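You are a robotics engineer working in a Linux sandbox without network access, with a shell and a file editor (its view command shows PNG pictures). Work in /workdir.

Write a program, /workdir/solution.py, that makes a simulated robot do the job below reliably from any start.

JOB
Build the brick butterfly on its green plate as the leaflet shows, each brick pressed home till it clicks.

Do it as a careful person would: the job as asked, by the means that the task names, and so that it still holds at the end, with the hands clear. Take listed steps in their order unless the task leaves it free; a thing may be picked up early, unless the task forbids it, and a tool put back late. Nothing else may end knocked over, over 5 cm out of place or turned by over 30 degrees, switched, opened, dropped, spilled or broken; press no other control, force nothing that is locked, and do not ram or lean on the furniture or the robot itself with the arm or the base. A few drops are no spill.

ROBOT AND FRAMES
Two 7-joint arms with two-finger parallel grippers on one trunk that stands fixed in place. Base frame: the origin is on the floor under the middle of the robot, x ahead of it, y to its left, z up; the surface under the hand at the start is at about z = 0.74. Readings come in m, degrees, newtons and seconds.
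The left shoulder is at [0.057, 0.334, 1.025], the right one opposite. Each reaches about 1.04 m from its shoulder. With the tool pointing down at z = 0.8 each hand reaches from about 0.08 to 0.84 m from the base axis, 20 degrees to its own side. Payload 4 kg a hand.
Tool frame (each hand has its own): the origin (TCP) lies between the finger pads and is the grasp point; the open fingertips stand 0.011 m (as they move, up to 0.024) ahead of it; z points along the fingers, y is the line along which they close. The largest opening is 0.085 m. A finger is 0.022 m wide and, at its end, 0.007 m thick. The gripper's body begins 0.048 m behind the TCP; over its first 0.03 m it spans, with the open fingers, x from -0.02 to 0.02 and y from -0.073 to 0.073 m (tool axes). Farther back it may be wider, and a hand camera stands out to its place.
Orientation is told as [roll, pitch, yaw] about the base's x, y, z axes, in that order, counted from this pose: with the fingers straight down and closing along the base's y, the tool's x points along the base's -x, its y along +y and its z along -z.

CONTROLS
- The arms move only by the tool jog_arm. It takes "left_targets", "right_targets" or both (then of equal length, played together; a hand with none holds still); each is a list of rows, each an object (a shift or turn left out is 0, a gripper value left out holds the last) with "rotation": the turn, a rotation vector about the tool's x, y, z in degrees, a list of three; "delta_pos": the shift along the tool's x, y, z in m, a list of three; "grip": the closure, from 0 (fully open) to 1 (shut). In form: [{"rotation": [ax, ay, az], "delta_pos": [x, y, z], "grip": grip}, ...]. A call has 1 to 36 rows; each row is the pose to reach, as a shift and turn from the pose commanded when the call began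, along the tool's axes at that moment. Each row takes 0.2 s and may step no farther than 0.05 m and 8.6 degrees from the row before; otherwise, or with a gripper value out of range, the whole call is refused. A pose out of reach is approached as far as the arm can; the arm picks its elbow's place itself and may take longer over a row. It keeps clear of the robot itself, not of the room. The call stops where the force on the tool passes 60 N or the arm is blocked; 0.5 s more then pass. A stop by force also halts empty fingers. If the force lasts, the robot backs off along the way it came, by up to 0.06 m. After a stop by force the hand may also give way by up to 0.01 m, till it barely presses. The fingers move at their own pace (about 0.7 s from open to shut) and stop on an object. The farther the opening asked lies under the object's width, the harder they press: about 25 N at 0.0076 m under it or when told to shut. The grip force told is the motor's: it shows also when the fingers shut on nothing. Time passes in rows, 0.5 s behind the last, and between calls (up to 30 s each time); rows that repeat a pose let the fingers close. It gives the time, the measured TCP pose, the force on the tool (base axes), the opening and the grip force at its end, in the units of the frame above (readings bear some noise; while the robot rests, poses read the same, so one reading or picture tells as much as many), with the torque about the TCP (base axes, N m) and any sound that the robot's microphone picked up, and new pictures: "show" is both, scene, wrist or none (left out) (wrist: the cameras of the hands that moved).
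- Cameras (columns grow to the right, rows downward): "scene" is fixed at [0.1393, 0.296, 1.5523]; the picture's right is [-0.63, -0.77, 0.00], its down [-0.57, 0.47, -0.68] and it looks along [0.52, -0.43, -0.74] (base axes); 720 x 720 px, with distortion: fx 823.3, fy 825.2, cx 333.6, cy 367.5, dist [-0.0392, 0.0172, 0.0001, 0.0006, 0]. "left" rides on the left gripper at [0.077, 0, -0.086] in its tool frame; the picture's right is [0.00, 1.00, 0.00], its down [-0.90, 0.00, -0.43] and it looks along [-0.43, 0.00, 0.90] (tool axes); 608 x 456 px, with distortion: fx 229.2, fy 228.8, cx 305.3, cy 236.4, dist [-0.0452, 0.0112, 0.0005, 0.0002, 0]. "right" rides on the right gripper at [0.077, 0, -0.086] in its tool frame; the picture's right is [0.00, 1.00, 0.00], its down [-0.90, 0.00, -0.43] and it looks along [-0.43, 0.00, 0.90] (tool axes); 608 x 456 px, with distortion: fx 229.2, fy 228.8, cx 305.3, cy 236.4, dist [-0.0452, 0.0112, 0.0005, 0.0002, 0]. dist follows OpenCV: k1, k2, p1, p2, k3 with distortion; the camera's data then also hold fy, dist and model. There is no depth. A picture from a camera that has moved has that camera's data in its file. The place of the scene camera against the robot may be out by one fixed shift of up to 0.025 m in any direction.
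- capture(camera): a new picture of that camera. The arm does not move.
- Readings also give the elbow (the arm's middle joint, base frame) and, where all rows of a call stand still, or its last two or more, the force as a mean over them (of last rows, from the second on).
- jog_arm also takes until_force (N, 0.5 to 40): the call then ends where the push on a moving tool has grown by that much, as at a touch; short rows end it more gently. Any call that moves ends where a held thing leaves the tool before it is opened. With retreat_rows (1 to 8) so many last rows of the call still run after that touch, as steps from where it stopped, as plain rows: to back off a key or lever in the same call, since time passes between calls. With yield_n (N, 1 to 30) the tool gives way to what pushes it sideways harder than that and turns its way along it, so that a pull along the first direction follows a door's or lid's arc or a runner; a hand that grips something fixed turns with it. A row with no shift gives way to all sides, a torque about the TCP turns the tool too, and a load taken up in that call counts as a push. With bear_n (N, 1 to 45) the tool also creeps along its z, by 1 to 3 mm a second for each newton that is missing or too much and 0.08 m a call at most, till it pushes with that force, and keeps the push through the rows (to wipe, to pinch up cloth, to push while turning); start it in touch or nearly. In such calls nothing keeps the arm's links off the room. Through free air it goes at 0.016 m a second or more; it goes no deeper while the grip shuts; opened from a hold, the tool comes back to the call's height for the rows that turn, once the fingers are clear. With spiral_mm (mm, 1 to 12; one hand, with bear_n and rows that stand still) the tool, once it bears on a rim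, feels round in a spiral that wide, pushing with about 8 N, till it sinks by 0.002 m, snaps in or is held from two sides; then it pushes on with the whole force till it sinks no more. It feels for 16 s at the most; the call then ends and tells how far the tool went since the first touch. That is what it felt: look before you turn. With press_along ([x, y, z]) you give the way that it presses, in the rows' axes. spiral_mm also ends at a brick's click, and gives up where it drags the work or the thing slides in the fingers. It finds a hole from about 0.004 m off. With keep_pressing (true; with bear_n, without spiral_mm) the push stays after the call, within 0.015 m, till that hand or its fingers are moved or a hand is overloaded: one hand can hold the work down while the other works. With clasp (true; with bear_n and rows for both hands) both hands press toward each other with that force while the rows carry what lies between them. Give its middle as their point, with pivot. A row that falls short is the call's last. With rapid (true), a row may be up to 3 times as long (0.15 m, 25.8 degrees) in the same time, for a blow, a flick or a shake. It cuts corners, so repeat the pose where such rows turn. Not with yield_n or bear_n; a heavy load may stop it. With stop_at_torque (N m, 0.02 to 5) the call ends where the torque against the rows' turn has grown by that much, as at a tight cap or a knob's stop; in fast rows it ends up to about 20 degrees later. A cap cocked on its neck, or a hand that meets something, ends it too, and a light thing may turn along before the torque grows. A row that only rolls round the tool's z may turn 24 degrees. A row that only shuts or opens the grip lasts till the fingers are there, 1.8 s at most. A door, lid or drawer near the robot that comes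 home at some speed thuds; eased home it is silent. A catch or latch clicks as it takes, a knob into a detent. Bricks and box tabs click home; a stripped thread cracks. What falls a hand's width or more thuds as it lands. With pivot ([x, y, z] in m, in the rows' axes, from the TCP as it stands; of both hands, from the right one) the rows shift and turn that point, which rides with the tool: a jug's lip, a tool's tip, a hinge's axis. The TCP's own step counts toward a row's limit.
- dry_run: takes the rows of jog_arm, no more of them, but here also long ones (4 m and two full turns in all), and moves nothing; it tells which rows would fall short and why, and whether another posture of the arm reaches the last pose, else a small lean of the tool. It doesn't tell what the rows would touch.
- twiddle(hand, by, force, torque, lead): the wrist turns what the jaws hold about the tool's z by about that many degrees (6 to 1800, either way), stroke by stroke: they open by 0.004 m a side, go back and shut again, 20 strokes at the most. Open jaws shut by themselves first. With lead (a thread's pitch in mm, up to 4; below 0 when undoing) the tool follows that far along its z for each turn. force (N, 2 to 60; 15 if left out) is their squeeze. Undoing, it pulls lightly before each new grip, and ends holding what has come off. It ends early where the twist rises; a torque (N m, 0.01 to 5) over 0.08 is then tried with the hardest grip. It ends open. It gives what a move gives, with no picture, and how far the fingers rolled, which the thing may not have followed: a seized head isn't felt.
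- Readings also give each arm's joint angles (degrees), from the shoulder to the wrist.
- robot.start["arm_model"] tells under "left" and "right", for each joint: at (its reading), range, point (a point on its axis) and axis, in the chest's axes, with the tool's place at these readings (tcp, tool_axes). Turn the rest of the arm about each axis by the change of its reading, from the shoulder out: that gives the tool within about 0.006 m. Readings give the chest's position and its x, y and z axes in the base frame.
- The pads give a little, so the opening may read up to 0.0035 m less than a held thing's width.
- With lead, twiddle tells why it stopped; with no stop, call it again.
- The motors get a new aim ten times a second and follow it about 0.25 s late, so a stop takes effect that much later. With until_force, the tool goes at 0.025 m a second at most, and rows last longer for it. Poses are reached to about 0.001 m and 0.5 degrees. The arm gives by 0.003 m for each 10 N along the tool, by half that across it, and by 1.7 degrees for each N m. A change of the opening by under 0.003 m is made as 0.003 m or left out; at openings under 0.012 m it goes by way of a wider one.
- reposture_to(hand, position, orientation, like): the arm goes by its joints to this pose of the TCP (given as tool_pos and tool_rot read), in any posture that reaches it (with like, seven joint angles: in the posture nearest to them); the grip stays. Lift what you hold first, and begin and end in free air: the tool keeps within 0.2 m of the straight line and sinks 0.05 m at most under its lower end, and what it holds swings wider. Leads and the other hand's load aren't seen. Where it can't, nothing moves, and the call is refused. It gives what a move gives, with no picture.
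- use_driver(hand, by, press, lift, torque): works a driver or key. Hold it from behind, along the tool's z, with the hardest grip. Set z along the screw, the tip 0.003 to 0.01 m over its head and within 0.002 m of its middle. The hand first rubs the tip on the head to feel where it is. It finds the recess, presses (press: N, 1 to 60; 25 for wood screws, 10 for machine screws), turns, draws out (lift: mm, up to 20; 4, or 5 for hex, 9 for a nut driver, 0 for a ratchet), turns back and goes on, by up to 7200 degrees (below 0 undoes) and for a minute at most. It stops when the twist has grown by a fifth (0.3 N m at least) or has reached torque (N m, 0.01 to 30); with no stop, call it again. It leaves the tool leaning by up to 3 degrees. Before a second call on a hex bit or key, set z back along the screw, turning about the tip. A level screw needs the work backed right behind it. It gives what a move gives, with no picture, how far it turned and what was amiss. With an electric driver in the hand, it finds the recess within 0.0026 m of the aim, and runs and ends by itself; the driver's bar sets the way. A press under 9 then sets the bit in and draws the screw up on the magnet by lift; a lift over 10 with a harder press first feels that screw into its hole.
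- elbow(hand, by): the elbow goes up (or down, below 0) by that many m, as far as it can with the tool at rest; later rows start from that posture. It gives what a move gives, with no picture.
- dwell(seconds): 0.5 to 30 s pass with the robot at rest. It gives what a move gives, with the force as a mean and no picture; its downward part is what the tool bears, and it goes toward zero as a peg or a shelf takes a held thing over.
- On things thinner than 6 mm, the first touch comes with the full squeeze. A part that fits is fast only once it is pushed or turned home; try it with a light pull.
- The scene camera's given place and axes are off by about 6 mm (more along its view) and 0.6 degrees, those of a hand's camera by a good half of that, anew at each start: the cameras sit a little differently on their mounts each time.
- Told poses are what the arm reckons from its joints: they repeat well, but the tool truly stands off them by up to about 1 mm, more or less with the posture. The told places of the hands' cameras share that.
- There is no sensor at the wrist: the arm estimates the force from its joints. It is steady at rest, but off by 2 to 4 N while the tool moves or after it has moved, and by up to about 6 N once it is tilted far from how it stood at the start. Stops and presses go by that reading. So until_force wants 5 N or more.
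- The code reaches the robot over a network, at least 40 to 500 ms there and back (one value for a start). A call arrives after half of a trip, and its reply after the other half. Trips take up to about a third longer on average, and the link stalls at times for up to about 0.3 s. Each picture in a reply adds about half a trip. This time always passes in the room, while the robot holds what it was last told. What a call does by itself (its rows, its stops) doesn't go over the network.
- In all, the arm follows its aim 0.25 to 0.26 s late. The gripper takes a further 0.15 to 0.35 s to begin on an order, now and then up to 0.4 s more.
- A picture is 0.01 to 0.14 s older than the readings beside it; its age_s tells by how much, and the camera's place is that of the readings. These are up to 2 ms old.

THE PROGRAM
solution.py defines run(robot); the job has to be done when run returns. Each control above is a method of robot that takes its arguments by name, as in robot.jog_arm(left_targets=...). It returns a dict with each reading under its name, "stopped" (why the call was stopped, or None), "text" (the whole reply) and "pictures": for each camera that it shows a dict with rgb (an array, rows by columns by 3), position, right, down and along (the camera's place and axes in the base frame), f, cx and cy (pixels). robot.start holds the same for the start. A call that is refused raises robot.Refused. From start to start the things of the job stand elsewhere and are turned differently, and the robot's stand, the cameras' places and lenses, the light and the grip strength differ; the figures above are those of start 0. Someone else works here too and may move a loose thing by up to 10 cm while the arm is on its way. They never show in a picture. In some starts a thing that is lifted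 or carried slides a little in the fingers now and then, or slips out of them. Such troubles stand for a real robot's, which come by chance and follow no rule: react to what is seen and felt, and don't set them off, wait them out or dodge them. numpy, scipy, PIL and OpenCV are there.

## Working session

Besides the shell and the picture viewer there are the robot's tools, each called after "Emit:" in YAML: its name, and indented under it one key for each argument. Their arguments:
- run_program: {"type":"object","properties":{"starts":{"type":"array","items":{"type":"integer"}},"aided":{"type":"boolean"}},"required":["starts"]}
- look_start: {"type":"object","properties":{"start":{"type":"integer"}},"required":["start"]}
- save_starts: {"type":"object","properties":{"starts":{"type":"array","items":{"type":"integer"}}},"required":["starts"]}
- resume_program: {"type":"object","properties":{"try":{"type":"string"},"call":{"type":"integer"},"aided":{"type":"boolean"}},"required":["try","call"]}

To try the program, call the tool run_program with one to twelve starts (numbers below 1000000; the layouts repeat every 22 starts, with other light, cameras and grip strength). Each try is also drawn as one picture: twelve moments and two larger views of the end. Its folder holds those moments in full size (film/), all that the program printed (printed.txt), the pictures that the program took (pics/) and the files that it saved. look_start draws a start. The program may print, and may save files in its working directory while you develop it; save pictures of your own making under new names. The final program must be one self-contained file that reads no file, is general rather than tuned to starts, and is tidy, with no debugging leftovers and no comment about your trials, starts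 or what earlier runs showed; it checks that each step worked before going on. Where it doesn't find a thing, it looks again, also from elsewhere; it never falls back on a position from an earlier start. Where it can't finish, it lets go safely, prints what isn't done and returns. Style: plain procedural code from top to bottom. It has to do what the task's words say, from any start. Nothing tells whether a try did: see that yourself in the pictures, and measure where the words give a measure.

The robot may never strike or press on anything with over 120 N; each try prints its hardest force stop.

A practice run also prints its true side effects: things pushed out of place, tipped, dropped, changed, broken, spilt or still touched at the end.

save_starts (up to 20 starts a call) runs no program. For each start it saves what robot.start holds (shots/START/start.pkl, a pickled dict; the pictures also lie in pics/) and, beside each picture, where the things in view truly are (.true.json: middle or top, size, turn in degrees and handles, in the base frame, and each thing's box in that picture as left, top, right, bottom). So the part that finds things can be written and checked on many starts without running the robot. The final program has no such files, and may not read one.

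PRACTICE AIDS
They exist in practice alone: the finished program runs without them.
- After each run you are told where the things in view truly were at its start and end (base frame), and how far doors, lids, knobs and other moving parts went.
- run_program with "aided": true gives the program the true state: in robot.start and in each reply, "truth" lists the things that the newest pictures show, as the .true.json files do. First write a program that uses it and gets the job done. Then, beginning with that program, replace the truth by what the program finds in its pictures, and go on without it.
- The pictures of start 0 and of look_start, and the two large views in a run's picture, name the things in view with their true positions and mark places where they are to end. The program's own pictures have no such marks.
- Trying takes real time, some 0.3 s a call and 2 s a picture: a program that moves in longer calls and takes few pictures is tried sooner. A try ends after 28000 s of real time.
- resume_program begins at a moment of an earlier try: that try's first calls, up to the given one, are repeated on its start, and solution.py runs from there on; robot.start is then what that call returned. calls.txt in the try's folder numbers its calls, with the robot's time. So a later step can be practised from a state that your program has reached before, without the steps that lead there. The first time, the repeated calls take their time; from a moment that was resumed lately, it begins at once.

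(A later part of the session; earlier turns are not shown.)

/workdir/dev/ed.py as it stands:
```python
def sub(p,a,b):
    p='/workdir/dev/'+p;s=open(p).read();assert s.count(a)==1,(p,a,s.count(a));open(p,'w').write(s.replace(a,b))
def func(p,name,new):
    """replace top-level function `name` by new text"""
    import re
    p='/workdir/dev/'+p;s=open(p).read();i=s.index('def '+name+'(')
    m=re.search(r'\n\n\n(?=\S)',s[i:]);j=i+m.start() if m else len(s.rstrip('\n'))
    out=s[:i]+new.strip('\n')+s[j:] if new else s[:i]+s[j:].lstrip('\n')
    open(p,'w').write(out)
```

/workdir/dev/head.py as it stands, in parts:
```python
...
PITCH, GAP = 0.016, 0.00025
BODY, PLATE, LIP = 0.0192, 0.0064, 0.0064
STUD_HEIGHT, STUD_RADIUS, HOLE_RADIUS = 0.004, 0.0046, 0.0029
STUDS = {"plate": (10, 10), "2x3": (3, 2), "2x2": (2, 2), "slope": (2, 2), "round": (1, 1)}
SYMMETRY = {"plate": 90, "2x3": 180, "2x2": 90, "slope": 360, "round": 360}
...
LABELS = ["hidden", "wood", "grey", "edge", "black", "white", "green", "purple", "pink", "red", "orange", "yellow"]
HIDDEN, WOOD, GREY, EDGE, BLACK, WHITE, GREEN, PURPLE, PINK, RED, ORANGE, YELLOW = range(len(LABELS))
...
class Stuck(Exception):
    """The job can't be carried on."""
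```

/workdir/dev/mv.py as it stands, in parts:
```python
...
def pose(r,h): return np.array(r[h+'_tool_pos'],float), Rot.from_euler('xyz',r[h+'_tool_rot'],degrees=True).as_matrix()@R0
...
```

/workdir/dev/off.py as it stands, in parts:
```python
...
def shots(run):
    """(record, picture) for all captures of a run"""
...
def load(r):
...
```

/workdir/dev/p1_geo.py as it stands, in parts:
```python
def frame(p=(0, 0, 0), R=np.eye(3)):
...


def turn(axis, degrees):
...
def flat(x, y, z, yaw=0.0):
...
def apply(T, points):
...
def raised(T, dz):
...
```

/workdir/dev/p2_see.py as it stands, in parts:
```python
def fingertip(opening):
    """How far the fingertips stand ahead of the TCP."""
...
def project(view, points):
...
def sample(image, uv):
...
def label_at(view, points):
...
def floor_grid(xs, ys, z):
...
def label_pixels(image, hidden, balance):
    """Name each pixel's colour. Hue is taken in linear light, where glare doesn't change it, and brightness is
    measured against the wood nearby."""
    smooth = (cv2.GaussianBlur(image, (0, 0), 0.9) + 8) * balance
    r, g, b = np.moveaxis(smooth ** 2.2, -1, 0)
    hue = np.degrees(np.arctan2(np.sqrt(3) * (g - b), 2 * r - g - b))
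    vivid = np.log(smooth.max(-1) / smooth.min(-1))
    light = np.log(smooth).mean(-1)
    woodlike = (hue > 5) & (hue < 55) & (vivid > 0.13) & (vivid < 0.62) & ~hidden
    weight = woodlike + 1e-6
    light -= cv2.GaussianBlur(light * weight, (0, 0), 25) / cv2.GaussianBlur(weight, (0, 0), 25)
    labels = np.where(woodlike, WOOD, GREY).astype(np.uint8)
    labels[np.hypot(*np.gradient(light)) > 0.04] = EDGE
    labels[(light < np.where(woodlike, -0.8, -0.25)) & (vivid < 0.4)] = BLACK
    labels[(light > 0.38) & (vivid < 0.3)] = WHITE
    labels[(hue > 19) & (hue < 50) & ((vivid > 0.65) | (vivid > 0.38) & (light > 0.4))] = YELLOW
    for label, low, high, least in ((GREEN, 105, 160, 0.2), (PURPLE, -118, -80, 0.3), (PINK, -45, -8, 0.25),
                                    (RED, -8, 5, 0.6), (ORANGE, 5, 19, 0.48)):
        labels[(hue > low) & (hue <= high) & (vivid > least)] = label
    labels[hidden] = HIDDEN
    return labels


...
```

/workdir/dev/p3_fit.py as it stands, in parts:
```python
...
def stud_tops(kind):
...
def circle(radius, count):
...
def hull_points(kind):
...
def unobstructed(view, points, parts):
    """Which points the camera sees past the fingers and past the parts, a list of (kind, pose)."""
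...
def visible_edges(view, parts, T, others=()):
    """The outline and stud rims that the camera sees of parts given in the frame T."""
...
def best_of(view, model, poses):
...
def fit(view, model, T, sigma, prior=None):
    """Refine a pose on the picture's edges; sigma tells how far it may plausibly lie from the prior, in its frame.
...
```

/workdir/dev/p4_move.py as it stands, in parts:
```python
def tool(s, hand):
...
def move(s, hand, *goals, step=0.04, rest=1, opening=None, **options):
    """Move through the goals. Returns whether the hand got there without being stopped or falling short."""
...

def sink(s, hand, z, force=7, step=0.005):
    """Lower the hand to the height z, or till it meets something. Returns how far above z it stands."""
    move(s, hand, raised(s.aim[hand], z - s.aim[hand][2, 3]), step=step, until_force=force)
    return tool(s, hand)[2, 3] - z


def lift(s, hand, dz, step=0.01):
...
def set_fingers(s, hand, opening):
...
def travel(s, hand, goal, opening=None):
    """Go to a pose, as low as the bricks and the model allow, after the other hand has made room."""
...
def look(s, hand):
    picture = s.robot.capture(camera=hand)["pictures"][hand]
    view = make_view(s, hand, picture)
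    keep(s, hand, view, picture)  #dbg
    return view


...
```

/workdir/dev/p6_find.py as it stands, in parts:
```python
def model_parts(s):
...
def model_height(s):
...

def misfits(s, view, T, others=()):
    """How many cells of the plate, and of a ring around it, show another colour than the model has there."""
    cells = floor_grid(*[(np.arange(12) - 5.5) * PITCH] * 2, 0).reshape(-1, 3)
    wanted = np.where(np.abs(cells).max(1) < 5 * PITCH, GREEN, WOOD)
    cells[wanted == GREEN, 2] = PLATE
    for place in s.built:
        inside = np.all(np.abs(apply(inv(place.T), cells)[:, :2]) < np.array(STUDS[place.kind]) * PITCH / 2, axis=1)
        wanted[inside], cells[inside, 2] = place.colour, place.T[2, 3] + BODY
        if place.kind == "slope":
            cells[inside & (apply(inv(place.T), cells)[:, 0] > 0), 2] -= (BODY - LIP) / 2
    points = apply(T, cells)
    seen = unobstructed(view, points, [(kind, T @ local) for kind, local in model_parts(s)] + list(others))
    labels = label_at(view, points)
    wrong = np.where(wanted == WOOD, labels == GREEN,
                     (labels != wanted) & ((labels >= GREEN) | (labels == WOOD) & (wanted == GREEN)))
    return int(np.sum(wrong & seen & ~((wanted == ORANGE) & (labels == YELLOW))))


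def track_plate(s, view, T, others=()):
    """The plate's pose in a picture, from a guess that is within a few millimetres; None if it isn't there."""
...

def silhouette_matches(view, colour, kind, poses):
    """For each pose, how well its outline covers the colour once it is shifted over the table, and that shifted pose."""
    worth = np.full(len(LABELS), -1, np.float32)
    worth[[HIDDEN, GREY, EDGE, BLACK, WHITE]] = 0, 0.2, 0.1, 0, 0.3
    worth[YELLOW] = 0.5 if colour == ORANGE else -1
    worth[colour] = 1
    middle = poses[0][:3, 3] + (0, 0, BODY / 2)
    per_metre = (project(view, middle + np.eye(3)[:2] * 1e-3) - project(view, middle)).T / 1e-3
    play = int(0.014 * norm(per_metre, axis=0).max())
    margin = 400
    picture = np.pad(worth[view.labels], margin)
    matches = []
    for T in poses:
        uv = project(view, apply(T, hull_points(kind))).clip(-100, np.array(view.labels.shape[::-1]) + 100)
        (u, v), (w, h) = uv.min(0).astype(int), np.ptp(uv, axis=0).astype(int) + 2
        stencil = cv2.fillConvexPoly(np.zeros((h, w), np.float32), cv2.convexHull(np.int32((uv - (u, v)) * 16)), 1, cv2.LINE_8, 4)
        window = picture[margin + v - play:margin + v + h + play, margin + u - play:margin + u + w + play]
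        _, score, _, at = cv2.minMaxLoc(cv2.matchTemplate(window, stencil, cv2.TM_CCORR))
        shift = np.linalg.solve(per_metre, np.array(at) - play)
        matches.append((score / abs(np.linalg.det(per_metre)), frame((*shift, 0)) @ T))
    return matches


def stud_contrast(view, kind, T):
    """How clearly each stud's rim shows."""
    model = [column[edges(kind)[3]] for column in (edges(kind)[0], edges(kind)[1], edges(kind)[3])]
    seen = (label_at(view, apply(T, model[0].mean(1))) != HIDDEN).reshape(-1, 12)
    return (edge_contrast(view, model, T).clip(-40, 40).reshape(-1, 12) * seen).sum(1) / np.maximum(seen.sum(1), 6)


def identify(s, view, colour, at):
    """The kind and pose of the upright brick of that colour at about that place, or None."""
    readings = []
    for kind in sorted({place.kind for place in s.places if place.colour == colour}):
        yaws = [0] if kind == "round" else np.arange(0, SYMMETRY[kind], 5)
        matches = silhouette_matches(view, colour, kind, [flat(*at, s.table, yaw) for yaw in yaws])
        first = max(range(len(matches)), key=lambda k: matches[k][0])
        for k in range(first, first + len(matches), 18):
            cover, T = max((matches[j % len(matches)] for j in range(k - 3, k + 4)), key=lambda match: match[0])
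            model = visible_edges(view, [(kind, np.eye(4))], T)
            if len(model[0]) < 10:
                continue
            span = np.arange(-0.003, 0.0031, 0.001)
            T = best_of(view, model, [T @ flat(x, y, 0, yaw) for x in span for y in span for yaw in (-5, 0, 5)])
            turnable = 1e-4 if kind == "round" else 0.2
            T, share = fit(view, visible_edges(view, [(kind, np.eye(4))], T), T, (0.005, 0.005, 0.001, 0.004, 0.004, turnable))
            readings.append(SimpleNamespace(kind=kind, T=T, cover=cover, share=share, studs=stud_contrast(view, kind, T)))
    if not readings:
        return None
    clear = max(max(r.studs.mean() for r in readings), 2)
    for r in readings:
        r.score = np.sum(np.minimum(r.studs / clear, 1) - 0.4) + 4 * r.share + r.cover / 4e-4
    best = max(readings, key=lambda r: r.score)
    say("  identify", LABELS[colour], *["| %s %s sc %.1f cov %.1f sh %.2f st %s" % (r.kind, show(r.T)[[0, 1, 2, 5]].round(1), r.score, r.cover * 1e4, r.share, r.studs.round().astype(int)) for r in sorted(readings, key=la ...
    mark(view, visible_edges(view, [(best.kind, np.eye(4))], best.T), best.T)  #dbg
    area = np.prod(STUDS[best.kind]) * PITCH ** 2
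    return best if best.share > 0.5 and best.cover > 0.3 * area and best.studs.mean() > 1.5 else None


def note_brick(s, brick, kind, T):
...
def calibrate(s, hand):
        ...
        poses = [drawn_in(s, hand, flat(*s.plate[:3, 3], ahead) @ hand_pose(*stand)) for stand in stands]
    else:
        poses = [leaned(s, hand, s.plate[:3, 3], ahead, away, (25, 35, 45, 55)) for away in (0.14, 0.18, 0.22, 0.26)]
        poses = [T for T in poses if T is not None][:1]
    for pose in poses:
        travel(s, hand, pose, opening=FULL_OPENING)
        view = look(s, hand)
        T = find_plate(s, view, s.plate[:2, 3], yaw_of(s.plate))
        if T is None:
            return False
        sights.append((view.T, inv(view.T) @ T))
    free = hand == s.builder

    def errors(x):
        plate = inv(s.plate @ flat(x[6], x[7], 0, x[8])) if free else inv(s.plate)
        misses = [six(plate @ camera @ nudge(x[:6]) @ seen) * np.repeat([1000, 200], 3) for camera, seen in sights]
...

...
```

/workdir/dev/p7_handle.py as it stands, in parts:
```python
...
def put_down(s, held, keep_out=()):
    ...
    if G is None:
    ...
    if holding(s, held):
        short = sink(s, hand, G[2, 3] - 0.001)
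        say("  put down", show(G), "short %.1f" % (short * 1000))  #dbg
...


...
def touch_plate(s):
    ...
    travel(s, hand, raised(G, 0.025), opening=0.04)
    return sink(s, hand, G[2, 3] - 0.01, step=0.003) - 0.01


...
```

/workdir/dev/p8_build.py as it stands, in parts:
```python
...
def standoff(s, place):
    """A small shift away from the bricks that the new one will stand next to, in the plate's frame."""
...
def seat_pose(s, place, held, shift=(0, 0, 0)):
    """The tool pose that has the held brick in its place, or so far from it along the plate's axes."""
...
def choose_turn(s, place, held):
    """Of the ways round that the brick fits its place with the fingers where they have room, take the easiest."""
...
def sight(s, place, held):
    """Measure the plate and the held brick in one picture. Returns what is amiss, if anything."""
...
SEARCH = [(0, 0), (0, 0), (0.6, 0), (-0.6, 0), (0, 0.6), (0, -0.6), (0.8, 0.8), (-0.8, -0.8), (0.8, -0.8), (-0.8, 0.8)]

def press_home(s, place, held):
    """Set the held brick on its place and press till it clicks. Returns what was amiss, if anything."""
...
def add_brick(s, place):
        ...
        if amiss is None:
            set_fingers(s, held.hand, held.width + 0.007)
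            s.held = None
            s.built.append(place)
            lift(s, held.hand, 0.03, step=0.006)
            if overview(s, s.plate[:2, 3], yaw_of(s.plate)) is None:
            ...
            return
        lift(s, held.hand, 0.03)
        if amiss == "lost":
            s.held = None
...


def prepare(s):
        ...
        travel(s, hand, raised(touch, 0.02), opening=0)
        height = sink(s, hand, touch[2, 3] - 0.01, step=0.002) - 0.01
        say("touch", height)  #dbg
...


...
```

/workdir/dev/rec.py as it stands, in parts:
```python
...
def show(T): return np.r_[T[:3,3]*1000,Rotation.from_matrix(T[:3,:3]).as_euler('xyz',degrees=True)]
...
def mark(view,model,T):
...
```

View /workdir/v/a.png

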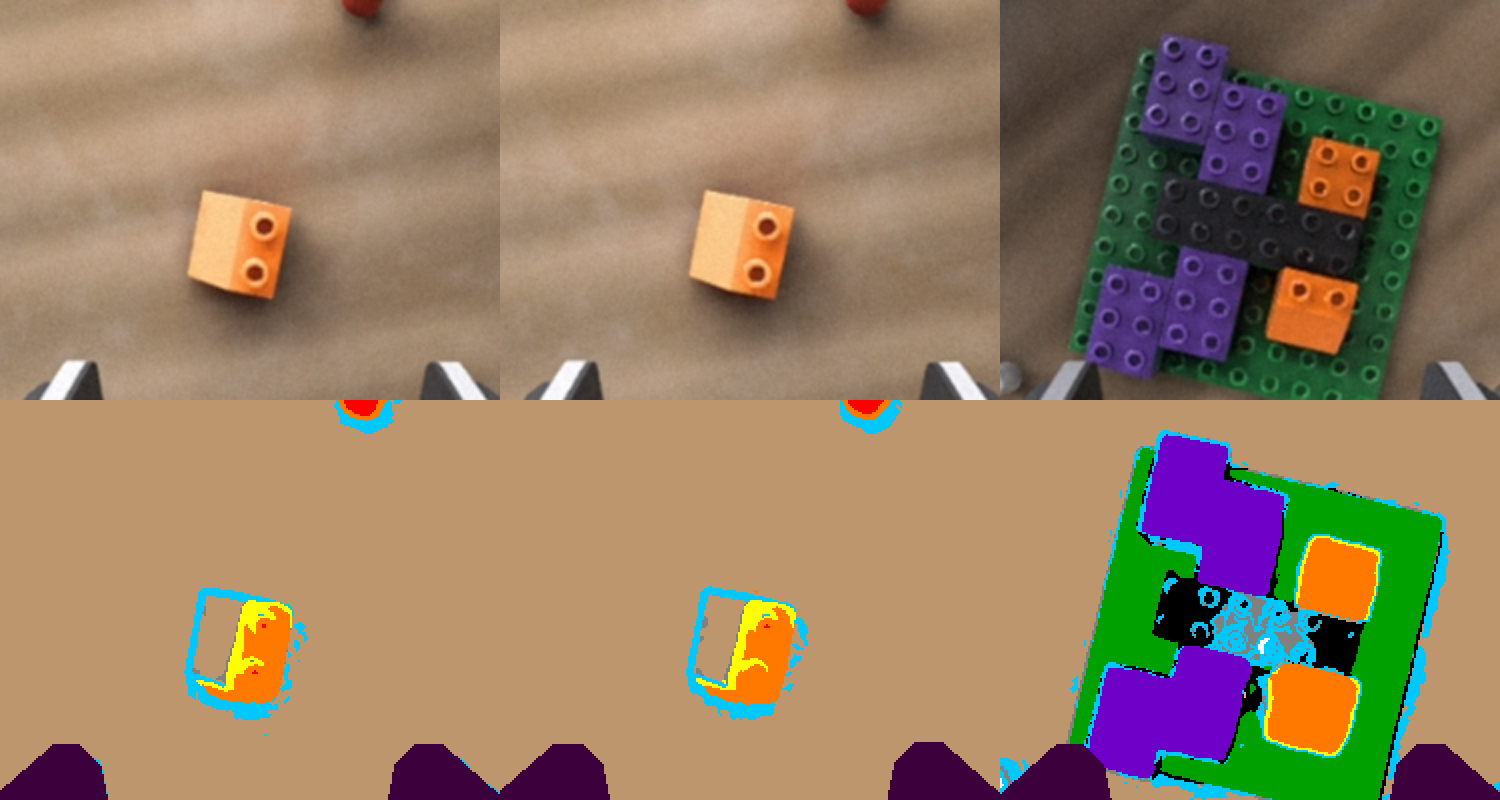

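```bash
cd /workdir/dev
python - <<'E'
from ed import *
sub('p2_see.py','''    labels[(light > 0.38) & (vivid < 0.3)] = WHITE
''','''    labels[woodlike & (image.max(-1) > 245) & (light > 0.15)] = GREY
    labels[(light > 0.38) & (vivid < 0.3)] = WHITE
''')
func('p6_find.py','misfits','''
def misfits(s, view, T, others=()):
    """How many cells of the plate, and of a ring around it, show another colour than the model has there."""
    cells = floor_grid(*[(np.arange(12) - 5.5) * PITCH] * 2, 0).reshape(-1, 1, 3)
    spots = (cells + circle(0.004, 4)).reshape(-1, 3)
    wanted = np.where(np.abs(spots).max(1) < 5 * PITCH, GREEN, WOOD)
    spots[wanted == GREEN, 2] = PLATE
    for place in s.built:
        local = apply(inv(place.T), spots)[:, :2]
        inside = np.all(np.abs(local) < np.array(STUDS[place.kind]) * PITCH / 2, axis=1)
        drop = local[inside, 0].clip(0) * (BODY - LIP) / PITCH * (place.kind == "slope")
        wanted[inside], spots[inside, 2] = place.colour, place.T[2, 3] + BODY - drop
    points = apply(T, spots)
    seen = unobstructed(view, points, [(kind, T @ local) for kind, local in model_parts(s)] + list(others))
    labels = label_at(view, points)
    wrong = np.where(wanted == WOOD, labels == GREEN,
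                     (labels != wanted) & ((labels >= GREEN) | (labels == WOOD) & (wanted == GREEN)))
    return int(np.sum((wrong & seen & ~((wanted == ORANGE) & (labels == YELLOW))).reshape(-1, 4).all(1)))
''')
func('p6_find.py','silhouette_matches','''
def stud_contrast(view, tops):
    """How clearly a stud's rim shows at each of these points."""
    rims = [tops[..., None, :] + circle(radius, 12) for radius in (0.0018, (STUD_RADIUS + HOLE_RADIUS) / 2, 0.0055)]
    hole, rim, beside = (sample(view.image, project(view, points)).mean(-1) for points in rims)
    return (np.clip(rim - hole, -30, 30) + np.clip(rim - beside, -30, 30)).mean(-1) / 2 * (label_at(view, tops) != HIDDEN)


def rough_matches(view, colour, kind, at):
    """For each turn of a brick, the pose near that point which best suits the colour and the studs in the picture."""
    worth = np.full(len(LABELS), -1, np.float32)
    worth[[HIDDEN, GREY, EDGE, BLACK, WHITE]] = 0, 0.2, 0.1, 0, 0.3
    worth[YELLOW] = 0.5 if colour == ORANGE else -1
    worth[colour] = 1
    span, middle = np.arange(-0.04, 0.0401, 0.001), at + (0, 0, BODY / 2)
    studs = stud_contrast(view, at + floor_grid(span, span, BODY + STUD_HEIGHT))
    studs = np.minimum(studs / max(0.8 * studs.max(), 2), 1) - 0.3
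    shifts = floor_grid(span[22:-22], span[22:-22], 0).reshape(-1, 3)
    per_metre = (project(view, middle + np.eye(3)[:2] * 1e-3) - project(view, middle)) / 1e-3
    margin, matches = 400, []
    picture = np.pad(worth[view.labels], margin)
    du, dv = np.round(shifts[:, :2] @ per_metre).astype(int).T
    for yaw in [0] if kind == "round" else np.arange(0, SYMMETRY[kind], 5):
        uv = project(view, apply(flat(*at, yaw), hull_points(kind))).clip(-100, np.array(view.labels.shape[::-1]) + 100)
        (u, v), (w, h) = uv.min(0).astype(int) + margin, np.ptp(uv, axis=0).astype(int) + 2
        hull = cv2.convexHull(np.int32((uv + margin - (u, v)) * 16))
        stencil = cv2.fillConvexPoly(np.zeros((h, w), np.float32), hull, 1, cv2.LINE_8, 4)
        window = picture[v + dv.min():v + h + dv.max(), u + du.min():u + w + du.max()]
        cover = cv2.matchTemplate(window, stencil, cv2.TM_CCORR)[dv - dv.min(), du - du.min()] / abs(np.linalg.det(per_metre))
        tops = (shifts[:, None] + apply(turn("z", yaw), stud_tops(kind)))[..., :2]
        score = cover / 4e-4 + ndimage.map_coordinates(studs, (tops.T - span[0]) / 0.001, order=1).sum(0)
        k = score.argmax()
        matches.append(SimpleNamespace(score=score[k], cover=cover[k], T=flat(*at + shifts[k], yaw)))
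    return matches
''')
s=open('p6_find.py').read();i=s.rindex('def stud_contrast');j=s.index('def identify');open('p6_find.py','w').write(s[:i]+s[j:])
func('p6_find.py','identify','''
def identify(s, view, colour, at):
    """The kind and pose of the upright brick of that colour at about that place, or None."""
    readings = []
    for kind in sorted({place.kind for place in s.places if place.colour == colour}):
        matches, part = rough_matches(view, colour, kind, np.r_[at, s.table]), [(kind, np.eye(4))]
        first = max(range(len(matches)), key=lambda k: matches[k].score)
        for k in range(first, first + len(matches), 18):
            match = max((matches[j % len(matches)] for j in range(k - 3, k + 4)), key=lambda match: match.score)
            model = visible_edges(view, part, match.T)
            if len(model[0]) < 10:
                continue
            span = np.arange(-0.002, 0.0021, 0.001)
            T = best_of(view, model, [match.T @ flat(x, y, 0, yaw) for x in span for y in span for yaw in (0, -4, 4)])
            sigma = (0.005, 0.005, 0.001, 0.004, 0.004, 1e-4 if kind == "round" else 0.2)
            T, share = fit(view, visible_edges(view, part, T), T, sigma)
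            readings.append(SimpleNamespace(kind=kind, T=T, cover=match.cover, share=share,
                                            studs=stud_contrast(view, apply(T, stud_tops(kind)))))
    if not readings:
        return None
    clear = max(max(r.studs.mean() for r in readings), 2)
    for r in readings:
        r.score = np.sum(np.minimum(r.studs / clear, 1) - 0.4) + 4 * r.share + r.cover / 4e-4
    best = max(readings, key=lambda r: r.score)
    say("  identify", LABELS[colour], *["| %s %s sc %.1f cov %.1f sh %.2f st %s" % (r.kind, show(r.T)[[0, 1, 2, 5]].round(1), r.score, r.cover * 1e4, r.share, r.studs.round().astype(int)) for r in sorted(readings, key=lambda r: -r.score)[:2]])  #dbg
    mark(view, visible_edges(view, [(best.kind, np.eye(4))], best.T), best.T)  #dbg
    cover = best.cover / (np.prod(STUDS[best.kind]) * PITCH ** 2)
    return best if best.share > (0.62 if cover > 0.4 else 0.78) and cover > 0.15 and best.studs.min() > 1.5 else None
''')
sub('p4_move.py','''def sink(s, hand, z, force=7, step=0.005):
    """Lower the hand to the height z, or till it meets something. Returns how far above z it stands."""
    move(s, hand, raised(s.aim[hand], z - s.aim[hand][2, 3]), step=step, until_force=force)
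''','''def sink(s, hand, z, past=0.0, force=7, step=0.005):
    """Lower the hand to the height z or so far past it, or till it meets something. Returns its height above z."""
    move(s, hand, raised(s.aim[hand], z - past - s.aim[hand][2, 3]), step=step, until_force=force)
''')
sub('p4_move.py','''    picture = s.robot.capture(camera=hand)["pictures"][hand]
''','''    reply = s.robot.capture(camera=hand)
    s.clicked |= "click" in reply["text"]
    picture = reply["pictures"][hand]
''')
sub('p7_handle.py','sink(s, hand, G[2, 3] - 0.01, step=0.003) - 0.01','sink(s, hand, G[2, 3], past=0.01, step=0.003)')
sub('p7_handle.py','sink(s, hand, G[2, 3] - 0.001)','sink(s, hand, G[2, 3], past=0.001)')
sub('p8_build.py','sink(s, hand, touch[2, 3] - 0.01, step=0.002) - 0.01','sink(s, hand, touch[2, 3], past=0.01, step=0.002)')
sub('p8_build.py','''    if T is None:
        return "moved"''','''    if T is None or T[2, 3] > s.table + 0.0025:
        return "moved"''')
func('p8_build.py','press_home','''
def press(s, hand, pose, force):
    """Press down at a pose, then ease off right over it. Returns how high above it the hand came to stand."""
    height = sink(s, hand, pose[2, 3], past=0.0009 * force, force=force, step=0.002)
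    move(s, hand, raised(pose, height + 0.001), until_force=40)
    return height


def press_on_top(s, place, held):
    """Let go of the brick on its place and press on it with the shut fingers. If it isn't home then, take it again."""
    hand, grasp = held.hand, s.aim[held.hand]
    middle = apply(s.plate @ place.T, stud_tops(place.kind).mean(0))
    top = frame(middle - fingertip(0) * grasp[:3, 2], grasp[:3, :3])
    set_fingers(s, hand, held.width + 0.007)
    s.held = None
    move(s, hand, raised(grasp, top[2, 3] + 0.012 - grasp[2, 3]), raised(top, 0.012), step=0.006)
    set_fingers(s, hand, 0)
    for _ in range(2):
        height = press(s, hand, top, 40)
        say("  ON TOP %.1f" % (height * 1000), s.clicked)  #dbg
        if s.clicked or height > 0.002:
            break
    if not s.clicked:
        move(s, hand, raised(top, 0.012), step=0.006)
        set_fingers(s, hand, held.width + 0.007)
        grasp = seat_pose(s, place, held) @ held.seen @ inv(held.T)
        move(s, hand, raised(grasp, top[2, 3] + 0.012 - grasp[2, 3]))
        sink(s, hand, grasp[2, 3] + height)
        set_fingers(s, hand, 0)
        s.held = held


def press_home(s, place, held):
    """Set the held brick on its place and press till it clicks. Returns what was amiss, if anything."""
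    hand, held.seen, s.clicked = held.hand, held.T, False
    choose_turn(s, place, held)
    above = max(model_height(s) - place.T[2, 3], STUD_HEIGHT) + 0.008
    hover = STUD_HEIGHT + 0.004 + (BODY if place.grip == "studs" else 0)
    travel(s, hand, seat_pose(s, place, held, standoff(s, place) + (0, 0, above)))
    amiss = sight(s, place, held)
    for attempt, (dx, dy) in enumerate(np.array(SEARCH) / 1000):
        if amiss:
            return amiss
        goal = seat_pose(s, place, held, standoff(s, place) + (0, 0, hover))
        move(s, hand, raised(goal, max(0, s.aim[hand][2, 3] - goal[2, 3])))
        if s.aim[hand][2, 3] > goal[2, 3] + 0.001 and sink(s, hand, goal[2, 3]) > 0.002:
            lift(s, hand, 0.01)
            amiss = sight(s, place, held)
            continue
        amiss = sight(s, place, held)
        if amiss:
            return amiss
        seat = seat_pose(s, place, held, (dx, dy, 0))
        move(s, hand, raised(seat, hover - 0.001))
        off = apply(inv(s.plate @ place.T), (tool(s, hand) @ held.seen)[:3, 3])  #dbg
        height = sink(s, hand, seat[2, 3], past=0.006, step=0.002)
        first = height, s.clicked, apply(inv(s.plate @ place.T), (tool(s, hand) @ held.seen)[:3, 3])  #dbg
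        if not s.clicked and height < 0.0055:
            height = press(s, hand, seat, 38 if place.grip == "studs" else 10 + 3.7 * np.prod(STUDS[place.kind]))
        say("  PRESS", place.kind, np.array([dx, dy]) * 1000, "off", off[:2] * 1000, first[2][:2] * 1000, "h1 %.1f %s h2 %.1f" % (first[0] * 1000, first[1], height * 1000), "CLICK" if s.clicked else "miss")  #dbg
        if not s.clicked and (height < 0.002 or height < 0.004 and attempt >= 2 and place.kind != "round"):
            press_on_top(s, place, held)
        if s.clicked:
            return None
        move(s, hand, raised(seat, max(0.009, height + 0.004)), step=0.004)
        amiss = sight(s, place, held)
        if amiss == "moved" and sink(s, hand, seat[2, 3], past=0.002, step=0.002) > 0:
            press_on_top(s, place, held)
            return None if s.clicked else "jammed"
    return "no click"
''')
sub('p8_build.py','''            set_fingers(s, held.hand, held.width + 0.007)
            s.held = None
            s.built.append(place)
''','''            if s.held is not None:
                set_fingers(s, held.hand, held.width + 0.007)
            s.held = None
            s.built.append(place)
''')
sub('p8_build.py','''        lift(s, held.hand, 0.03)
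        if amiss == "lost":''','''        if amiss == "jammed":
            raise Stuck("the brick is jammed on its place")
        lift(s, held.hand, 0.03)
        if amiss == "lost":''')
E
python build.py; cat > t5.py <<'E'
from off import *
import re,sys
for run in sys.argv[1:]:
    sh=shots(run)
    for l in open(f'/workdir/runs/{run}/out.txt'):
        m=re.match(r'\[(\d+) t\d+\]\s+identify (\w+) \| (\w+) \[(.*?)\] sc \S+ cov (\S+) sh (\S+)',l)
        if not m: continue
        s,v=load(sh[int(m[1])]);col=LABELS.index(m[2]);p=np.array(m[4].split(),float)
        b=min((b for b in s.loose if b.colour==col),key=lambda b:norm(b.at-p[:2]/1000))
        say=lambda *a:None
        r=identify(s,v,col,b.at)
        if r is None or r.kind!=m[3] or norm(r.T[:2,3]*1000-p[:2])>.5 or r.share<.85: print(m[1],m[2],m[3],p,m[6],'->',r and (r.kind,show(r.T)[[0,1,5]].round(1),round(r.share,2),round(r.cover*1e4,1),r.studs.round()))
E
python t5.py 015_start14 015_start3 | cut -c1-190 | awk 'NR<=14 || NR>30'
```

```text
1244 lines
  identify black | 2x3 [ 605.2 -442.5  740.    63. ] sc 10.7 cov 14.4 sh 0.99 st [16 16 18 16 18 16] | 2x2 [ 608.8 -435.3  739.9   62.8] sc 8.2 cov 9.9 sh 0.88 st [18 16 18 16]
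  identify black | 2x3 [ 605.2 -442.5  739.4   63. ] sc 10.5 cov 15.3 sh 0.92 st [15 18 17 19 22 23] | 2x2 [ 608.9 -435.4  739.1   63. ] sc 8.4 cov 11.1 sh 0.86 st [18 19 22 23]
  identify black | slope [ 606.3 -576.4  740.   -27.4] sc 7.5 cov 11.2 sh 0.88 st [17 16] | 2x2 [ 606.3 -576.4  739.9   62.6] sc 5.4 cov 11.1 sh 0.58 st [-1 17  0 16]
  identify black | slope [ 667.9 -596.4  740.3    7.3] sc 5.7 cov 6.5 sh 0.80 st [ 8 16] | slope [ 652.  -598.3  740.3 -172.9] sc 4.4 cov 3.6 sh 0.65 st [16  8]
62 black slope [ 667.9 -596.4  740.3    7.3] 0.80 -> ('slope', array([ 667.9, -596.4,    7.3]), np.float64(0.8), np.float64(6.5), array([ 8., 16.], dtype=float32))
  identify black | 2x3 [644.5 254.  739.5  15.7] sc 10.0 cov 15.2 sh 0.77 st [22 21 24 17 22 21] | 2x2 [652.2 256.2 739.6  15.8] sc 7.4 cov 10.6 sh 0.66 st [24 17 22 21]
65 black 2x3 [644.5 254.  739.5  15.7] 0.79 -> ('2x3', array([644.5, 254. ,  15.7]), np.float64(0.77), np.float64(15.2), array([22., 21., 24., 17., 22., 21.], dtype=float32))
  identify black | 2x3 [641.8 259.  740.3  16. ] sc 10.8 cov 16.2 sh 0.86 st [26 26 26 26 23 25] | 2x2 [649.5 261.2 740.4  16. ] sc 8.1 cov 10.9 sh 0.80 st [26 26 23 25]
  identify black | 2x3 [602.8  56.9 740.1  35.7] sc 10.5 cov 15.3 sh 0.88 st [19 20 23 17 23 21] | 2x2 [609.3  61.5 739.8  35.8] sc 8.2 cov 10.9 sh 0.84 st [23 16 23 21]
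  identify purple | 2x3 [584.6 -51.5 740.7 104.5] sc 12.1 cov 19.2 sh 0.95 st [22 26 25 29 26 26] | 2x3 [574.9 -45.7 740.6  14.5] sc 6.9 cov 10.3 sh 0.68 st [ 0  0 29 26 25 26]
  identify purple | 2x3 [584.7 -51.3 740.8 104.3] sc 12.0 cov 18.2 sh 0.99 st [26 26 28 25 27 27] | 2x3 [575.1 -45.7 740.4  14.5] sc 6.7 cov 10.1 sh 0.64 st [ 0 -1 25 27 28 27]
  identify purple | 2x3 [ 652.9 -666.5  740.7   84.7] sc 12.0 cov 19.0 sh 0.94 st [25 27 26 29 24 27] | 2x3 [ 644.2 -673.7  740.8  174.7] sc 6.7 cov 10.1 sh 0.64 st [26 25 29 27  0  0]
  identify purple | 2x3 [ 653.  -666.2  740.7   84.7] sc 11.7 cov 18.3 sh 0.91 st [23 24 25 27 26 25] | 2x3 [ 645.9 -657.6  740.2  174.5] sc 6.7 cov 9.9 sh 0.64 st [26 25 25 27  0  1]
  identify orange | 2x2 [ 676.1 -367.8  740.5   57.3] sc 9.4 cov 13.4 sh 0.96 st [26 24 21 26] | slope [ 676.  -367.8  740.4   57.1] sc 8.2 cov 12.9 sh 0.96 st [25 24]
  identify orange | slope [ 873.7 -452.2  741.4  159.8] sc 8.0 cov 11.3 sh 1.00 st [24 26] | 2x2 [ 873.8 -452.1  741.4   69.4] sc 6.1 cov 11.5 sh 0.69 st [26  1 25  1]
  identify orange | slope [ 873.9 -452.3  741.1  159.9] sc 7.6 cov 11.3 sh 0.92 st [24 26] | 2x2 [ 874.  -452.2  741.    69.6] sc 5.8 cov 11.5 sh 0.64 st [26  0 24  0]
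  identify orange | slope [ 729.8 -455.1  740.8  169.8] sc 7.6 cov 11.3 sh 0.90 st [24 21] | 2x2 [ 729.8 -455.1  740.5   79.6] sc 5.4 cov 11.1 sh 0.61 st [22 -2 24 -2]
  identify orange | slope [840.2 172.1 740.6  66.5] sc 6.4 cov 5.9 sh 0.93 st [27 25] | slope [ 833.9  157.4  740.5 -113.4] sc 4.6 cov 1.3 sh 0.76 st [26 27]
308 orange 2x2 [840.2 172.1 740.4  67. ] 0.56 -> ('slope', array([840.2, 172.1,  66.5]), np.float64(0.93), np.float64(5.9), array([27., 25.], dtype=float32))
  identify orange | slope [837.6 172.  740.7  66.3] sc 6.5 cov 5.8 sh 0.98 st [25 26] | slope [ 831.3  157.4  740.4 -113.5] sc 4.9 cov 1.3 sh 0.85 st [27 25]
310 orange slope [834.1 169.6 740.3 178.8] 0.46 -> ('slope', array([837.6, 172. ,  66.3]), np.float64(0.98), np.float64(5.8), array([25., 26.], dtype=float32))
  identify orange | slope [839.9 172.1 740.6  66.5] sc 6.4 cov 5.9 sh 0.93 st [25 25] | slope [ 833.6  157.5  740.5 -113.5] sc 4.8 cov 1.4 sh 0.83 st [25 25]
  identify orange | slope [837.9 172.  740.7  66.4] sc 6.1 cov 4.1 sh 0.98 st [26 27] | slope [ 831.5  157.3  740.5 -113.7] sc 5.1 cov 1.3 sh 0.88 st [27 27]
338 orange 2x2 [830.8 175.9 741.   75.5] 0.28 -> ('slope', array([837.9, 172. ,  66.4]), np.float64(0.98), np.float64(4.1), array([26., 27.], dtype=float32))
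  identify orange | slope [840.  172.2 740.8  66.3] sc 6.1 cov 5.8 sh 0.87 st [26 26] | slope [ 833.7  157.5  740.7 -113.1] sc 4.6 cov 1.7 sh 0.75 st [25 26]
364 orange slope [834.6 167.3 740.3 105.2] 0.59 -> ('slope', array([840. , 172.2,  66.3]), np.float64(0.87), np.float64(5.8), array([26., 26.], dtype=float32))
  identify orange | slope [838.  172.  740.7  66.5] sc 6.6 cov 6.0 sh 0.98 st [25 27] | slope [ 831.6  157.4  740.8 -113.9] sc 5.1 cov 1.9 sh 0.87 st [27 25]
366 orange slope [833.8 169.  740.3  93.4] 0.59 -> ('slope', array([838. , 172. ,  66.5]), np.float64(0.98), np.float64(6.0), array([25., 27.], dtype=float32))
  identify orange | slope [840.  172.  740.6  66.4] sc 6.5 cov 6.1 sh 0.96 st [26 25] | slope [ 833.6  157.3  740.5 -113.6] sc 4.7 cov 1.7 sh 0.76 st [26 26]
394 orange slope [836.1 169.4 740.4  90.9] 0.54 -> ('slope', array([840. , 172. ,  66.4]), np.float64(0.96), np.float64(6.1), array([26., 25.], dtype=float32))
  identify orange | slope [839.9 172.1 740.7  66.5] sc 6.3 cov 5.7 sh 0.93 st [27 26] | slope [ 833.6  157.4  740.5 -113.1] sc 4.6 cov 1.3 sh 0.76 st [26 27]
422 orange slope [835.7 169.4 740.9  93.1] 0.54 -> ('slope', array([839.9, 172.1,  66.5]), np.float64(0.93), np.float64(5.7), array([27., 26.], dtype=float32))
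  identify orange | slope [837.7 172.2 740.7  66.3] sc 6.5 cov 5.7 sh 0.98 st [25 27] | slope [ 831.4  157.5  740.5 -113.6] sc 5.0 cov 1.3 sh 0.87 st [27 26]
424 orange slope [833.8 169.7 740.7  90.6] 0.59 -> ('slope', array([837.7, 172.2,  66.3]), np.float64(0.98), np.float64(5.7), array([25., 27.], dtype=float32))
  identify orange | slope [839.9 172.2 740.8  66.4] sc 6.2 cov 5.7 sh 0.91 st [26 28] | slope [ 833.6  157.5  740.7 -113.3] sc 4.6 cov 1.5 sh 0.75 st [28 26]
450 orange slope [ 834.2  166.9  740.3 -162.5] 0.48 -> ('slope', array([839.9, 172.2,  66.4]), np.float64(0.91), np.float64(5.7), array([26., 28.], dtype=float32))
  identify orange | slope [837.6 172.1 740.7  66.5] sc 6.6 cov 6.0 sh 0.98 st [27 27] | slope [ 831.3  157.4  740.3 -113.8] sc 5.0 cov 1.5 sh 0.86 st [27 27]
452 orange slope [835.8 171.1 740.1  77.8] 0.52 -> ('slope', array([837.6, 172.1,  66.5]), np.float64(0.98), np.float64(6.0), array([27., 27.], dtype=float32))
  identify orange | slope [840.  172.  740.7  66.4] sc 6.3 cov 5.8 sh 0.91 st [23 25] | slope [ 833.7  157.5  740.7 -113.7] sc 4.3 cov 1.2 sh 0.72 st [25 23]
478 orange slope [ 832.6  172.8  740.6 -105.2] 0.41 -> ('slope', array([840. , 172. ,  66.4]), np.float64(0.91), np.float64(5.8), array([23., 25.], dtype=float32))
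  identify orange | slope [837.8 171.8 741.   66.5] sc 6.4 cov 5.9 sh 0.93 st [27 27] | slope [ 831.5  157.2  740.6 -113.9] sc 5.0 cov 1.4 sh 0.87 st [27 27]
480 orange slope [833.9 169.2 740.5  92.2] 0.54 -> ('slope', array([837.8, 171.8,  66.5]), np.float64(0.93), np.float64(5.9), array([27., 27.], dtype=float32))
  identify orange | slope [839.9 172.2 740.7  66.5] sc 6.2 cov 5.8 sh 0.89 st [25 25] | slope [ 833.5  157.6  740.6 -113.7] sc 4.6 cov 1.3 sh 0.78 st [26 25]
506 orange 2x2 [839.9 172.2 740.6  66.8] 0.56 -> ('slope', array([839.9, 172.2,  66.5]), np.float64(0.89), np.float64(5.8), array([25., 25.], dtype=float32))
  identify orange | slope [837.6 171.9 740.8  66.5] sc 5.4 cov 1.6 sh 0.96 st [25 28] | slope [ 831.3  157.3  740.6 -113.5] sc 4.7 cov 1.5 sh 0.78 st [28 25]
508 orange slope [830.1 170.7 740.6   2.4] 0.37 -> ('slope', array([837.6, 171.9,  66.5]), np.float64(0.96), np.float64(1.6), array([25., 28.], dtype=float32))
  identify orange | slope [840.1 172.3 740.7  66.6] sc 6.3 cov 5.7 sh 0.93 st [25 27] | slope [ 833.8  157.7  740.5 -113.7] sc 4.6 cov 1.7 sh 0.76 st [27 25]
534 orange slope [ 834.3  166.8  740.2 -161. ] 0.54 -> ('slope', array([840.1, 172.3,  66.6]), np.float64(0.93), np.float64(5.7), array([25., 27.], dtype=float32))
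  identify orange | slope [837.8 172.1 740.6  66.4] sc 6.6 cov 6.0 sh 1.00 st [25 27] | slope [ 831.4  157.4  740.3 -113.8] sc 5.0 cov 1.7 sh 0.86 st [27 25]
536 orange slope [833.7 169.5 740.8  91. ] 0.59 -> ('slope', array([837.8, 172.1,  66.4]), np.float64(1.0), np.float64(6.0), array([25., 27.], dtype=float32))
  identify orange | slope [840.2 171.9 740.7  66.4] sc 6.1 cov 5.7 sh 0.89 st [27 25] | slope [ 833.8  157.3  740.6 -113.8] sc 4.8 cov 1.5 sh 0.83 st [25 27]
562 orange slope [836.2 169.2 740.9  92.7] 0.48 -> ('slope', array([840.2, 171.9,  66.4]), np.float64(0.89), np.float64(5.7), array([27., 25.], dtype=float32))
  identify orange | slope [837.7 171.9 740.7  66.4] sc 6.6 cov 5.9 sh 0.98 st [25 26] | slope [ 831.4  157.3  740.5 -113.5] sc 4.6 cov 1.5 sh 0.76 st [27 26]
564 orange slope [834.  169.6 740.5  90. ] 0.57 -> ('slope', array([837.7, 171.9,  66.4]), np.float64(0.98), np.float64(5.9), array([25., 26.], dtype=float32))
  identify orange | slope [839.9 172.2 740.7  66.4] sc 6.5 cov 5.8 sh 0.96 st [27 27] | slope [ 833.6  157.7  740.6 -113.8] sc 5.0 cov 1.6 sh 0.85 st [28 27]
590 orange 2x2 [840.  172.3 740.6  66.7] 0.59 -> ('slope', array([839.9, 172.2,  66.4]), np.float64(0.96), np.float64(5.8), array([27., 27.], dtype=float32))
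  identify orange | slope [837.8 172.1 740.7  66.4] sc 5.5 cov 1.5 sh 0.98 st [27 27] | slope [ 831.4  157.5  740.5 -113.7] sc 4.8 cov 1.7 sh 0.80 st [28 27]
592 orange slope [834.  169.6 740.5 180. ] 0.41 -> ('slope', array([837.8, 172.1,  66.4]), np.float64(0.98), np.float64(1.5), array([27., 27.], dtype=float32))
  identify orange | slope [840.1 172.  740.7  66.3] sc 6.4 cov 5.9 sh 0.93 st [25 26] | slope [ 833.7  157.4  740.5 -113.7] sc 4.6 cov 1.7 sh 0.76 st [27 25]
  identify orange | slope [837.9 172.1 740.5  66.4] sc 6.5 cov 5.1 sh 1.00 st [26 27] | slope [ 831.5  157.5  740.3 -114.2] sc 5.0 cov 1.6 sh 0.86 st [27 26]
620 orange slope [834.2 166.7 740.7  -1.7] 0.35 -> ('slope', array([837.9, 172.1,  66.4]), np.float64(1.0), np.float64(5.1), array([26., 27.], dtype=float32))
  identify orange | slope [839.9 172.  740.6  66.4] sc 6.2 cov 5.8 sh 0.89 st [26 25] | slope [ 833.5  157.4  740.5 -113.9] sc 4.7 cov 1.3 sh 0.80 st [26 26]
646 orange 2x2 [839.9 172.  740.4  66.7] 0.59 -> ('slope', array([839.9, 172. ,  66.4]), np.float64(0.89), np.float64(5.8), array([26., 25.], dtype=float32))
  identify orange | slope [838.  172.2 741.   66.5] sc 6.3 cov 5.4 sh 0.93 st [27 27] | slope [ 831.7  157.6  740.7 -113.8] sc 4.5 cov 1.0 sh 0.76 st [28 27]
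648 orange slope [829.4 174.8 740.8  83.6] 0.50 -> ('slope', array([838. , 172.2,  66.5]), np.float64(0.93), np.float64(5.4), array([27., 27.], dtype=float32))
  identify black | slope [ 558.3 -337.4  739.3  -16.5] sc 6.7 cov 6.6 sh 1.00 st [13 18] | 2x2 [ 558.3 -337.4  739.3   73.3] sc 4.8 cov 6.6 sh 0.70 st [ 1 14  1 18]
  identify black | 2x3 [ 565.8 -219.5  739.5  148.3] sc 10.8 cov 14.8 sh 0.98 st [22 20 18 18 18 16] | 2x2 [ 572.6 -223.6  739.5   58.3] sc 8.5 cov 10.4 sh 0.91 st [20 18 22 18]
  identify black | 2x3 [ 565.8 -219.5  739.2  148.4] sc 10.7 cov 14.9 sh 0.95 st [25 25 24 22 22 19] | 2x2 [ 572.5 -223.7  739.    58.1] sc 8.5 cov 10.5 sh 0.89 st [24 22 25 24]
  identify black | slope [ 747.8 -473.4  739.6  -83.8] sc 5.9 cov 4.8 sh 0.93 st [21 15] | slope [ 746.1 -457.3  739.8   96. ] sc 4.2 cov 0.4 sh 0.76 st [16 21]
  identify black | 2x2 [632.2 175.8 739.8  18.3] sc 7.9 cov 10.4 sh 0.82 st [22 22 18 18] | slope [632.1 175.8 739.6  18.5] sc 7.3 cov 10.3 sh 0.87 st [22 22]
64 black 2x2 [632.2 175.8 739.8  18.3] 0.82 -> ('2x2', array([632.2, 175.8,  18.3]), np.float64(0.82), np.float64(10.4), array([22., 22., 18., 18.], dtype=float32))
  identify black | 2x3 [752.5  76.2 739.2  66. ] sc 10.1 cov 15.1 sh 0.87 st [18 20 17 20 14 17] | 2x2 [749.3  68.9 739.3  65.9] sc 8.0 cov 10.6 sh 0.81 st [18 20 17 20]
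  identify black | 2x3 [751.5  77.5 740.1  66.4] sc 8.5 cov 11.4 sh 0.76 st [15 17 11 16 10 13] | 2x2 [748.3  70.1 739.9  66.3] sc 6.8 cov 7.9 sh 0.72 st [15 18 11 16]
70 black 2x3 [751.5  77.5 740.1  66.4] 0.76 -> ('2x3', array([751.5,  77.5,  66.4]), np.float64(0.76), np.float64(11.4), array([15., 17., 11., 16., 10., 13.], dtype=float32))
  identify black | 2x3 [579.   88.1 739.3  39.1] sc 11.2 cov 15.0 sh 0.99 st [22 24 24 22 25 23] | 2x2 [573.   83.2 739.8  39. ] sc 8.8 cov 12.0 sh 0.86 st [23 24 24 22]
  identify purple | 2x3 [ 568.6 -495.6  739.6   24.8] sc 11.6 cov 16.7 sh 0.96 st [26 25 27 26 26 26] | 2x3 [ 557.9 -491.7  739.5  114.8] sc 5.8 cov 6.1 sh 0.68 st [27 26 26 25  0  0]
  identify purple | 2x3 [ 568.7 -495.2  739.7   24.8] sc 11.8 cov 18.0 sh 0.95 st [26 24 27 24 27 27] | 2x3 [ 572.5 -484.7  739.6  114.9] sc 6.1 cov 7.2 sh 0.68 st [27 27 26 24  1 -1]
  identify purple | 2x3 [542.5 -29.6 739.8  54.1] sc 11.9 cov 17.6 sh 0.99 st [27 27 28 27 27 25] | 2x3 [540.7 -18.5 739.6 144.2] sc 6.2 cov 7.4 sh 0.69 st [28 28 25 27  0  0]
  identify purple | 2x3 [542.3 -29.5 739.7  54.2] sc 11.9 cov 17.9 sh 0.99 st [27 24 27 28 26 27] | 2x3 [540.5 -18.5 739.4 144.2] sc 6.3 cov 7.8 sh 0.68 st [26 27 27 28  0  0]
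  identify orange | slope [ 610.4 -431.5  740.    89.5] sc 8.2 cov 12.1 sh 1.00 st [27 28] | 2x2 [ 610.3 -431.6  739.6   -0.6] sc 5.7 cov 12.1 sh 0.59 st [28 -3 27  1]
  identify orange | 2x2 [ 649.6 -609.1  739.3   15.4] sc 9.3 cov 13.2 sh 0.96 st [28 24 30 29] | slope [ 649.6 -609.1  739.2   15.2] sc 7.8 cov 12.9 sh 0.90 st [28 24]
  identify orange | 2x2 [ 649.8 -608.8  739.8   15.2] sc 9.5 cov 13.1 sh 1.00 st [29 27 28 27] | slope [ 649.7 -608.9  739.6   15. ] sc 8.0 cov 12.8 sh 0.92 st [29 27]
  identify orange | 2x2 [ 744.2 -613.1  739.8   52.9] sc 9.3 cov 11.6 sh 1.00 st [27 27 27 27] | slope [ 744.2 -613.1  739.9  -37. ] sc 7.7 cov 11.4 sh 0.92 st [26 27]
  identify orange | 2x2 [ 744.1 -613.3  740.1   53. ] sc 9.3 cov 11.6 sh 1.00 st [26 27 25 27] | slope [ 744.2 -613.4  740.4  -37.1] sc 7.7 cov 11.3 sh 0.91 st [27 27]
  identify orange | 2x2 [ 612.8 -509.2  739.9   72.2] sc 9.5 cov 13.2 sh 0.96 st [28 29 28 28] | slope [ 612.6 -509.1  739.7  -17.7] sc 8.0 cov 12.9 sh 0.90 st [29 28]
  identify purple | 2x3 [682.1   6.7 740.1 156.5] sc 11.8 cov 16.9 sh 1.00 st [26 26 27 27 26 26] | 2x3 [671.6   2.5 740.1  66.5] sc 5.9 cov 6.5 sh 0.67 st [ 0  0 27 26 27 26]
  identify purple | 2x3 [682.1   6.9 740.2 156.6] sc 11.7 cov 17.0 sh 1.00 st [22 27 27 28 27 27] | 2x3 [671.5   2.8 740.   66.6] sc 6.1 cov 6.9 sh 0.69 st [-1  0 28 27 27 27]
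  identify purple | 2x3 [586.7   7.8 739.7 123.1] sc 12.2 cov 18.9 sh 1.00 st [26 27 26 27 27 25] | 2x3 [584.3  -3.4 739.5  33.1] sc 6.4 cov 8.7 sh 0.66 st [-1 -1 27 27 26 26]
  identify purple | 2x3 [658.2  73.6 740.   77.1] sc 11.7 cov 16.5 sh 1.00 st [27 28 28 29 27 27] | 2x3 [652.2  83.2 739.8 167. ] sc 6.2 cov 7.0 sh 0.72 st [27 28 27 29  1 -1]
  identify purple | 2x3 [657.8  73.9 740.   77.1] sc 11.7 cov 16.7 sh 0.99 st [29 28 29 28 27 29] | 2x3 [648.3  67.9 740.  167.1] sc 6.0 cov 6.6 sh 0.68 st [29 29 28 28  0  1]
  identify purple | 2x3 [579.1  88.3 739.8  39.3] sc 11.7 cov 17.5 sh 0.98 st [26 27 26 28 22 28] | 2x3 [590.4  87.2 739.6 129.4] sc 5.7 cov 7.0 sh 0.64 st [ 0  0 22 26 28 28]
  identify orange | slope [ 610.3 -431.5  740.1   89.4] sc 8.0 cov 11.1 sh 1.00 st [27 28] | 2x2 [ 610.3 -431.4  739.7   -0.7] sc 5.4 cov 10.2 sh 0.62 st [28 -1 27  0]
  identify orange | slope [ 713.   220.6  739.3 -134.6] sc 8.1 cov 11.8 sh 0.98 st [24 24] | slope [712.9 220.7 738.9 -44.5] sc 5.8 cov 11.8 sh 0.67 st [-1 24]
  identify orange | slope [ 711.9  221.1  740.5 -134.4] sc 8.0 cov 11.4 sh 1.00 st [26 25] | 2x2 [711.9 221.2 740.3  45.7] sc 5.8 cov 11.6 sh 0.63 st [ 0  0 25 26]
  identify orange | slope [ 587.9   96.7  740.  -140.2] sc 8.0 cov 11.2 sh 1.00 st [28 27] | 2x2 [587.8  96.6 739.5  39.9] sc 5.4 cov 10.9 sh 0.58 st [-2 -1 27 29]
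  identify pink | 2x2 [ 586.8 -593.7  739.7   40.1] sc 9.0 cov 11.5 sh 0.96 st [29 28 26 25]
  identify pink | 2x2 [ 586.9 -594.   740.2   40.1] sc 9.0 cov 11.7 sh 0.96 st [29 24 28 25]
  identify pink | 2x2 [663.4 -39.3 739.4  37.7] sc -1.3 cov -13.1 sh 0.36 st [1 1 1 2]
336 pink 2x2 [673.6 -29.7 739.    6.4] 0.34 -> None
  identify pink | 2x2 [677.8 -57.9 739.8  60.1] sc -2.1 cov -13.1 sh 0.20 st [1 1 1 1]
338 pink 2x2 [664.9 -29.1 739.7  76.6] 0.27 -> None
  identify pink | 2x2 [572.1 -88.2 739.7  -1.7] sc 9.4 cov 12.6 sh 0.99 st [28 29 29 26]
  identify pink | 2x2 [572.2 -88.4 739.7  -1.5] sc 9.4 cov 12.8 sh 0.96 st [28 27 29 27]
  identify black | slope [ 558.3 -337.6  739.1  -16.7] sc 6.8 cov 6.8 sh 0.98 st [18 21] | 2x2 [ 558.3 -337.6  739.1   73.2] sc 4.7 cov 6.7 sh 0.68 st [ 0 18  0 21]
  identify black | slope [ 558.4 -337.6  739.4  -16.9] sc 7.3 cov 9.1 sh 0.96 st [24 21] | 2x2 [ 558.2 -337.7  738.7   73.4] sc 5.0 cov 8.6 sh 0.62 st [ 1 24  0 21]
```

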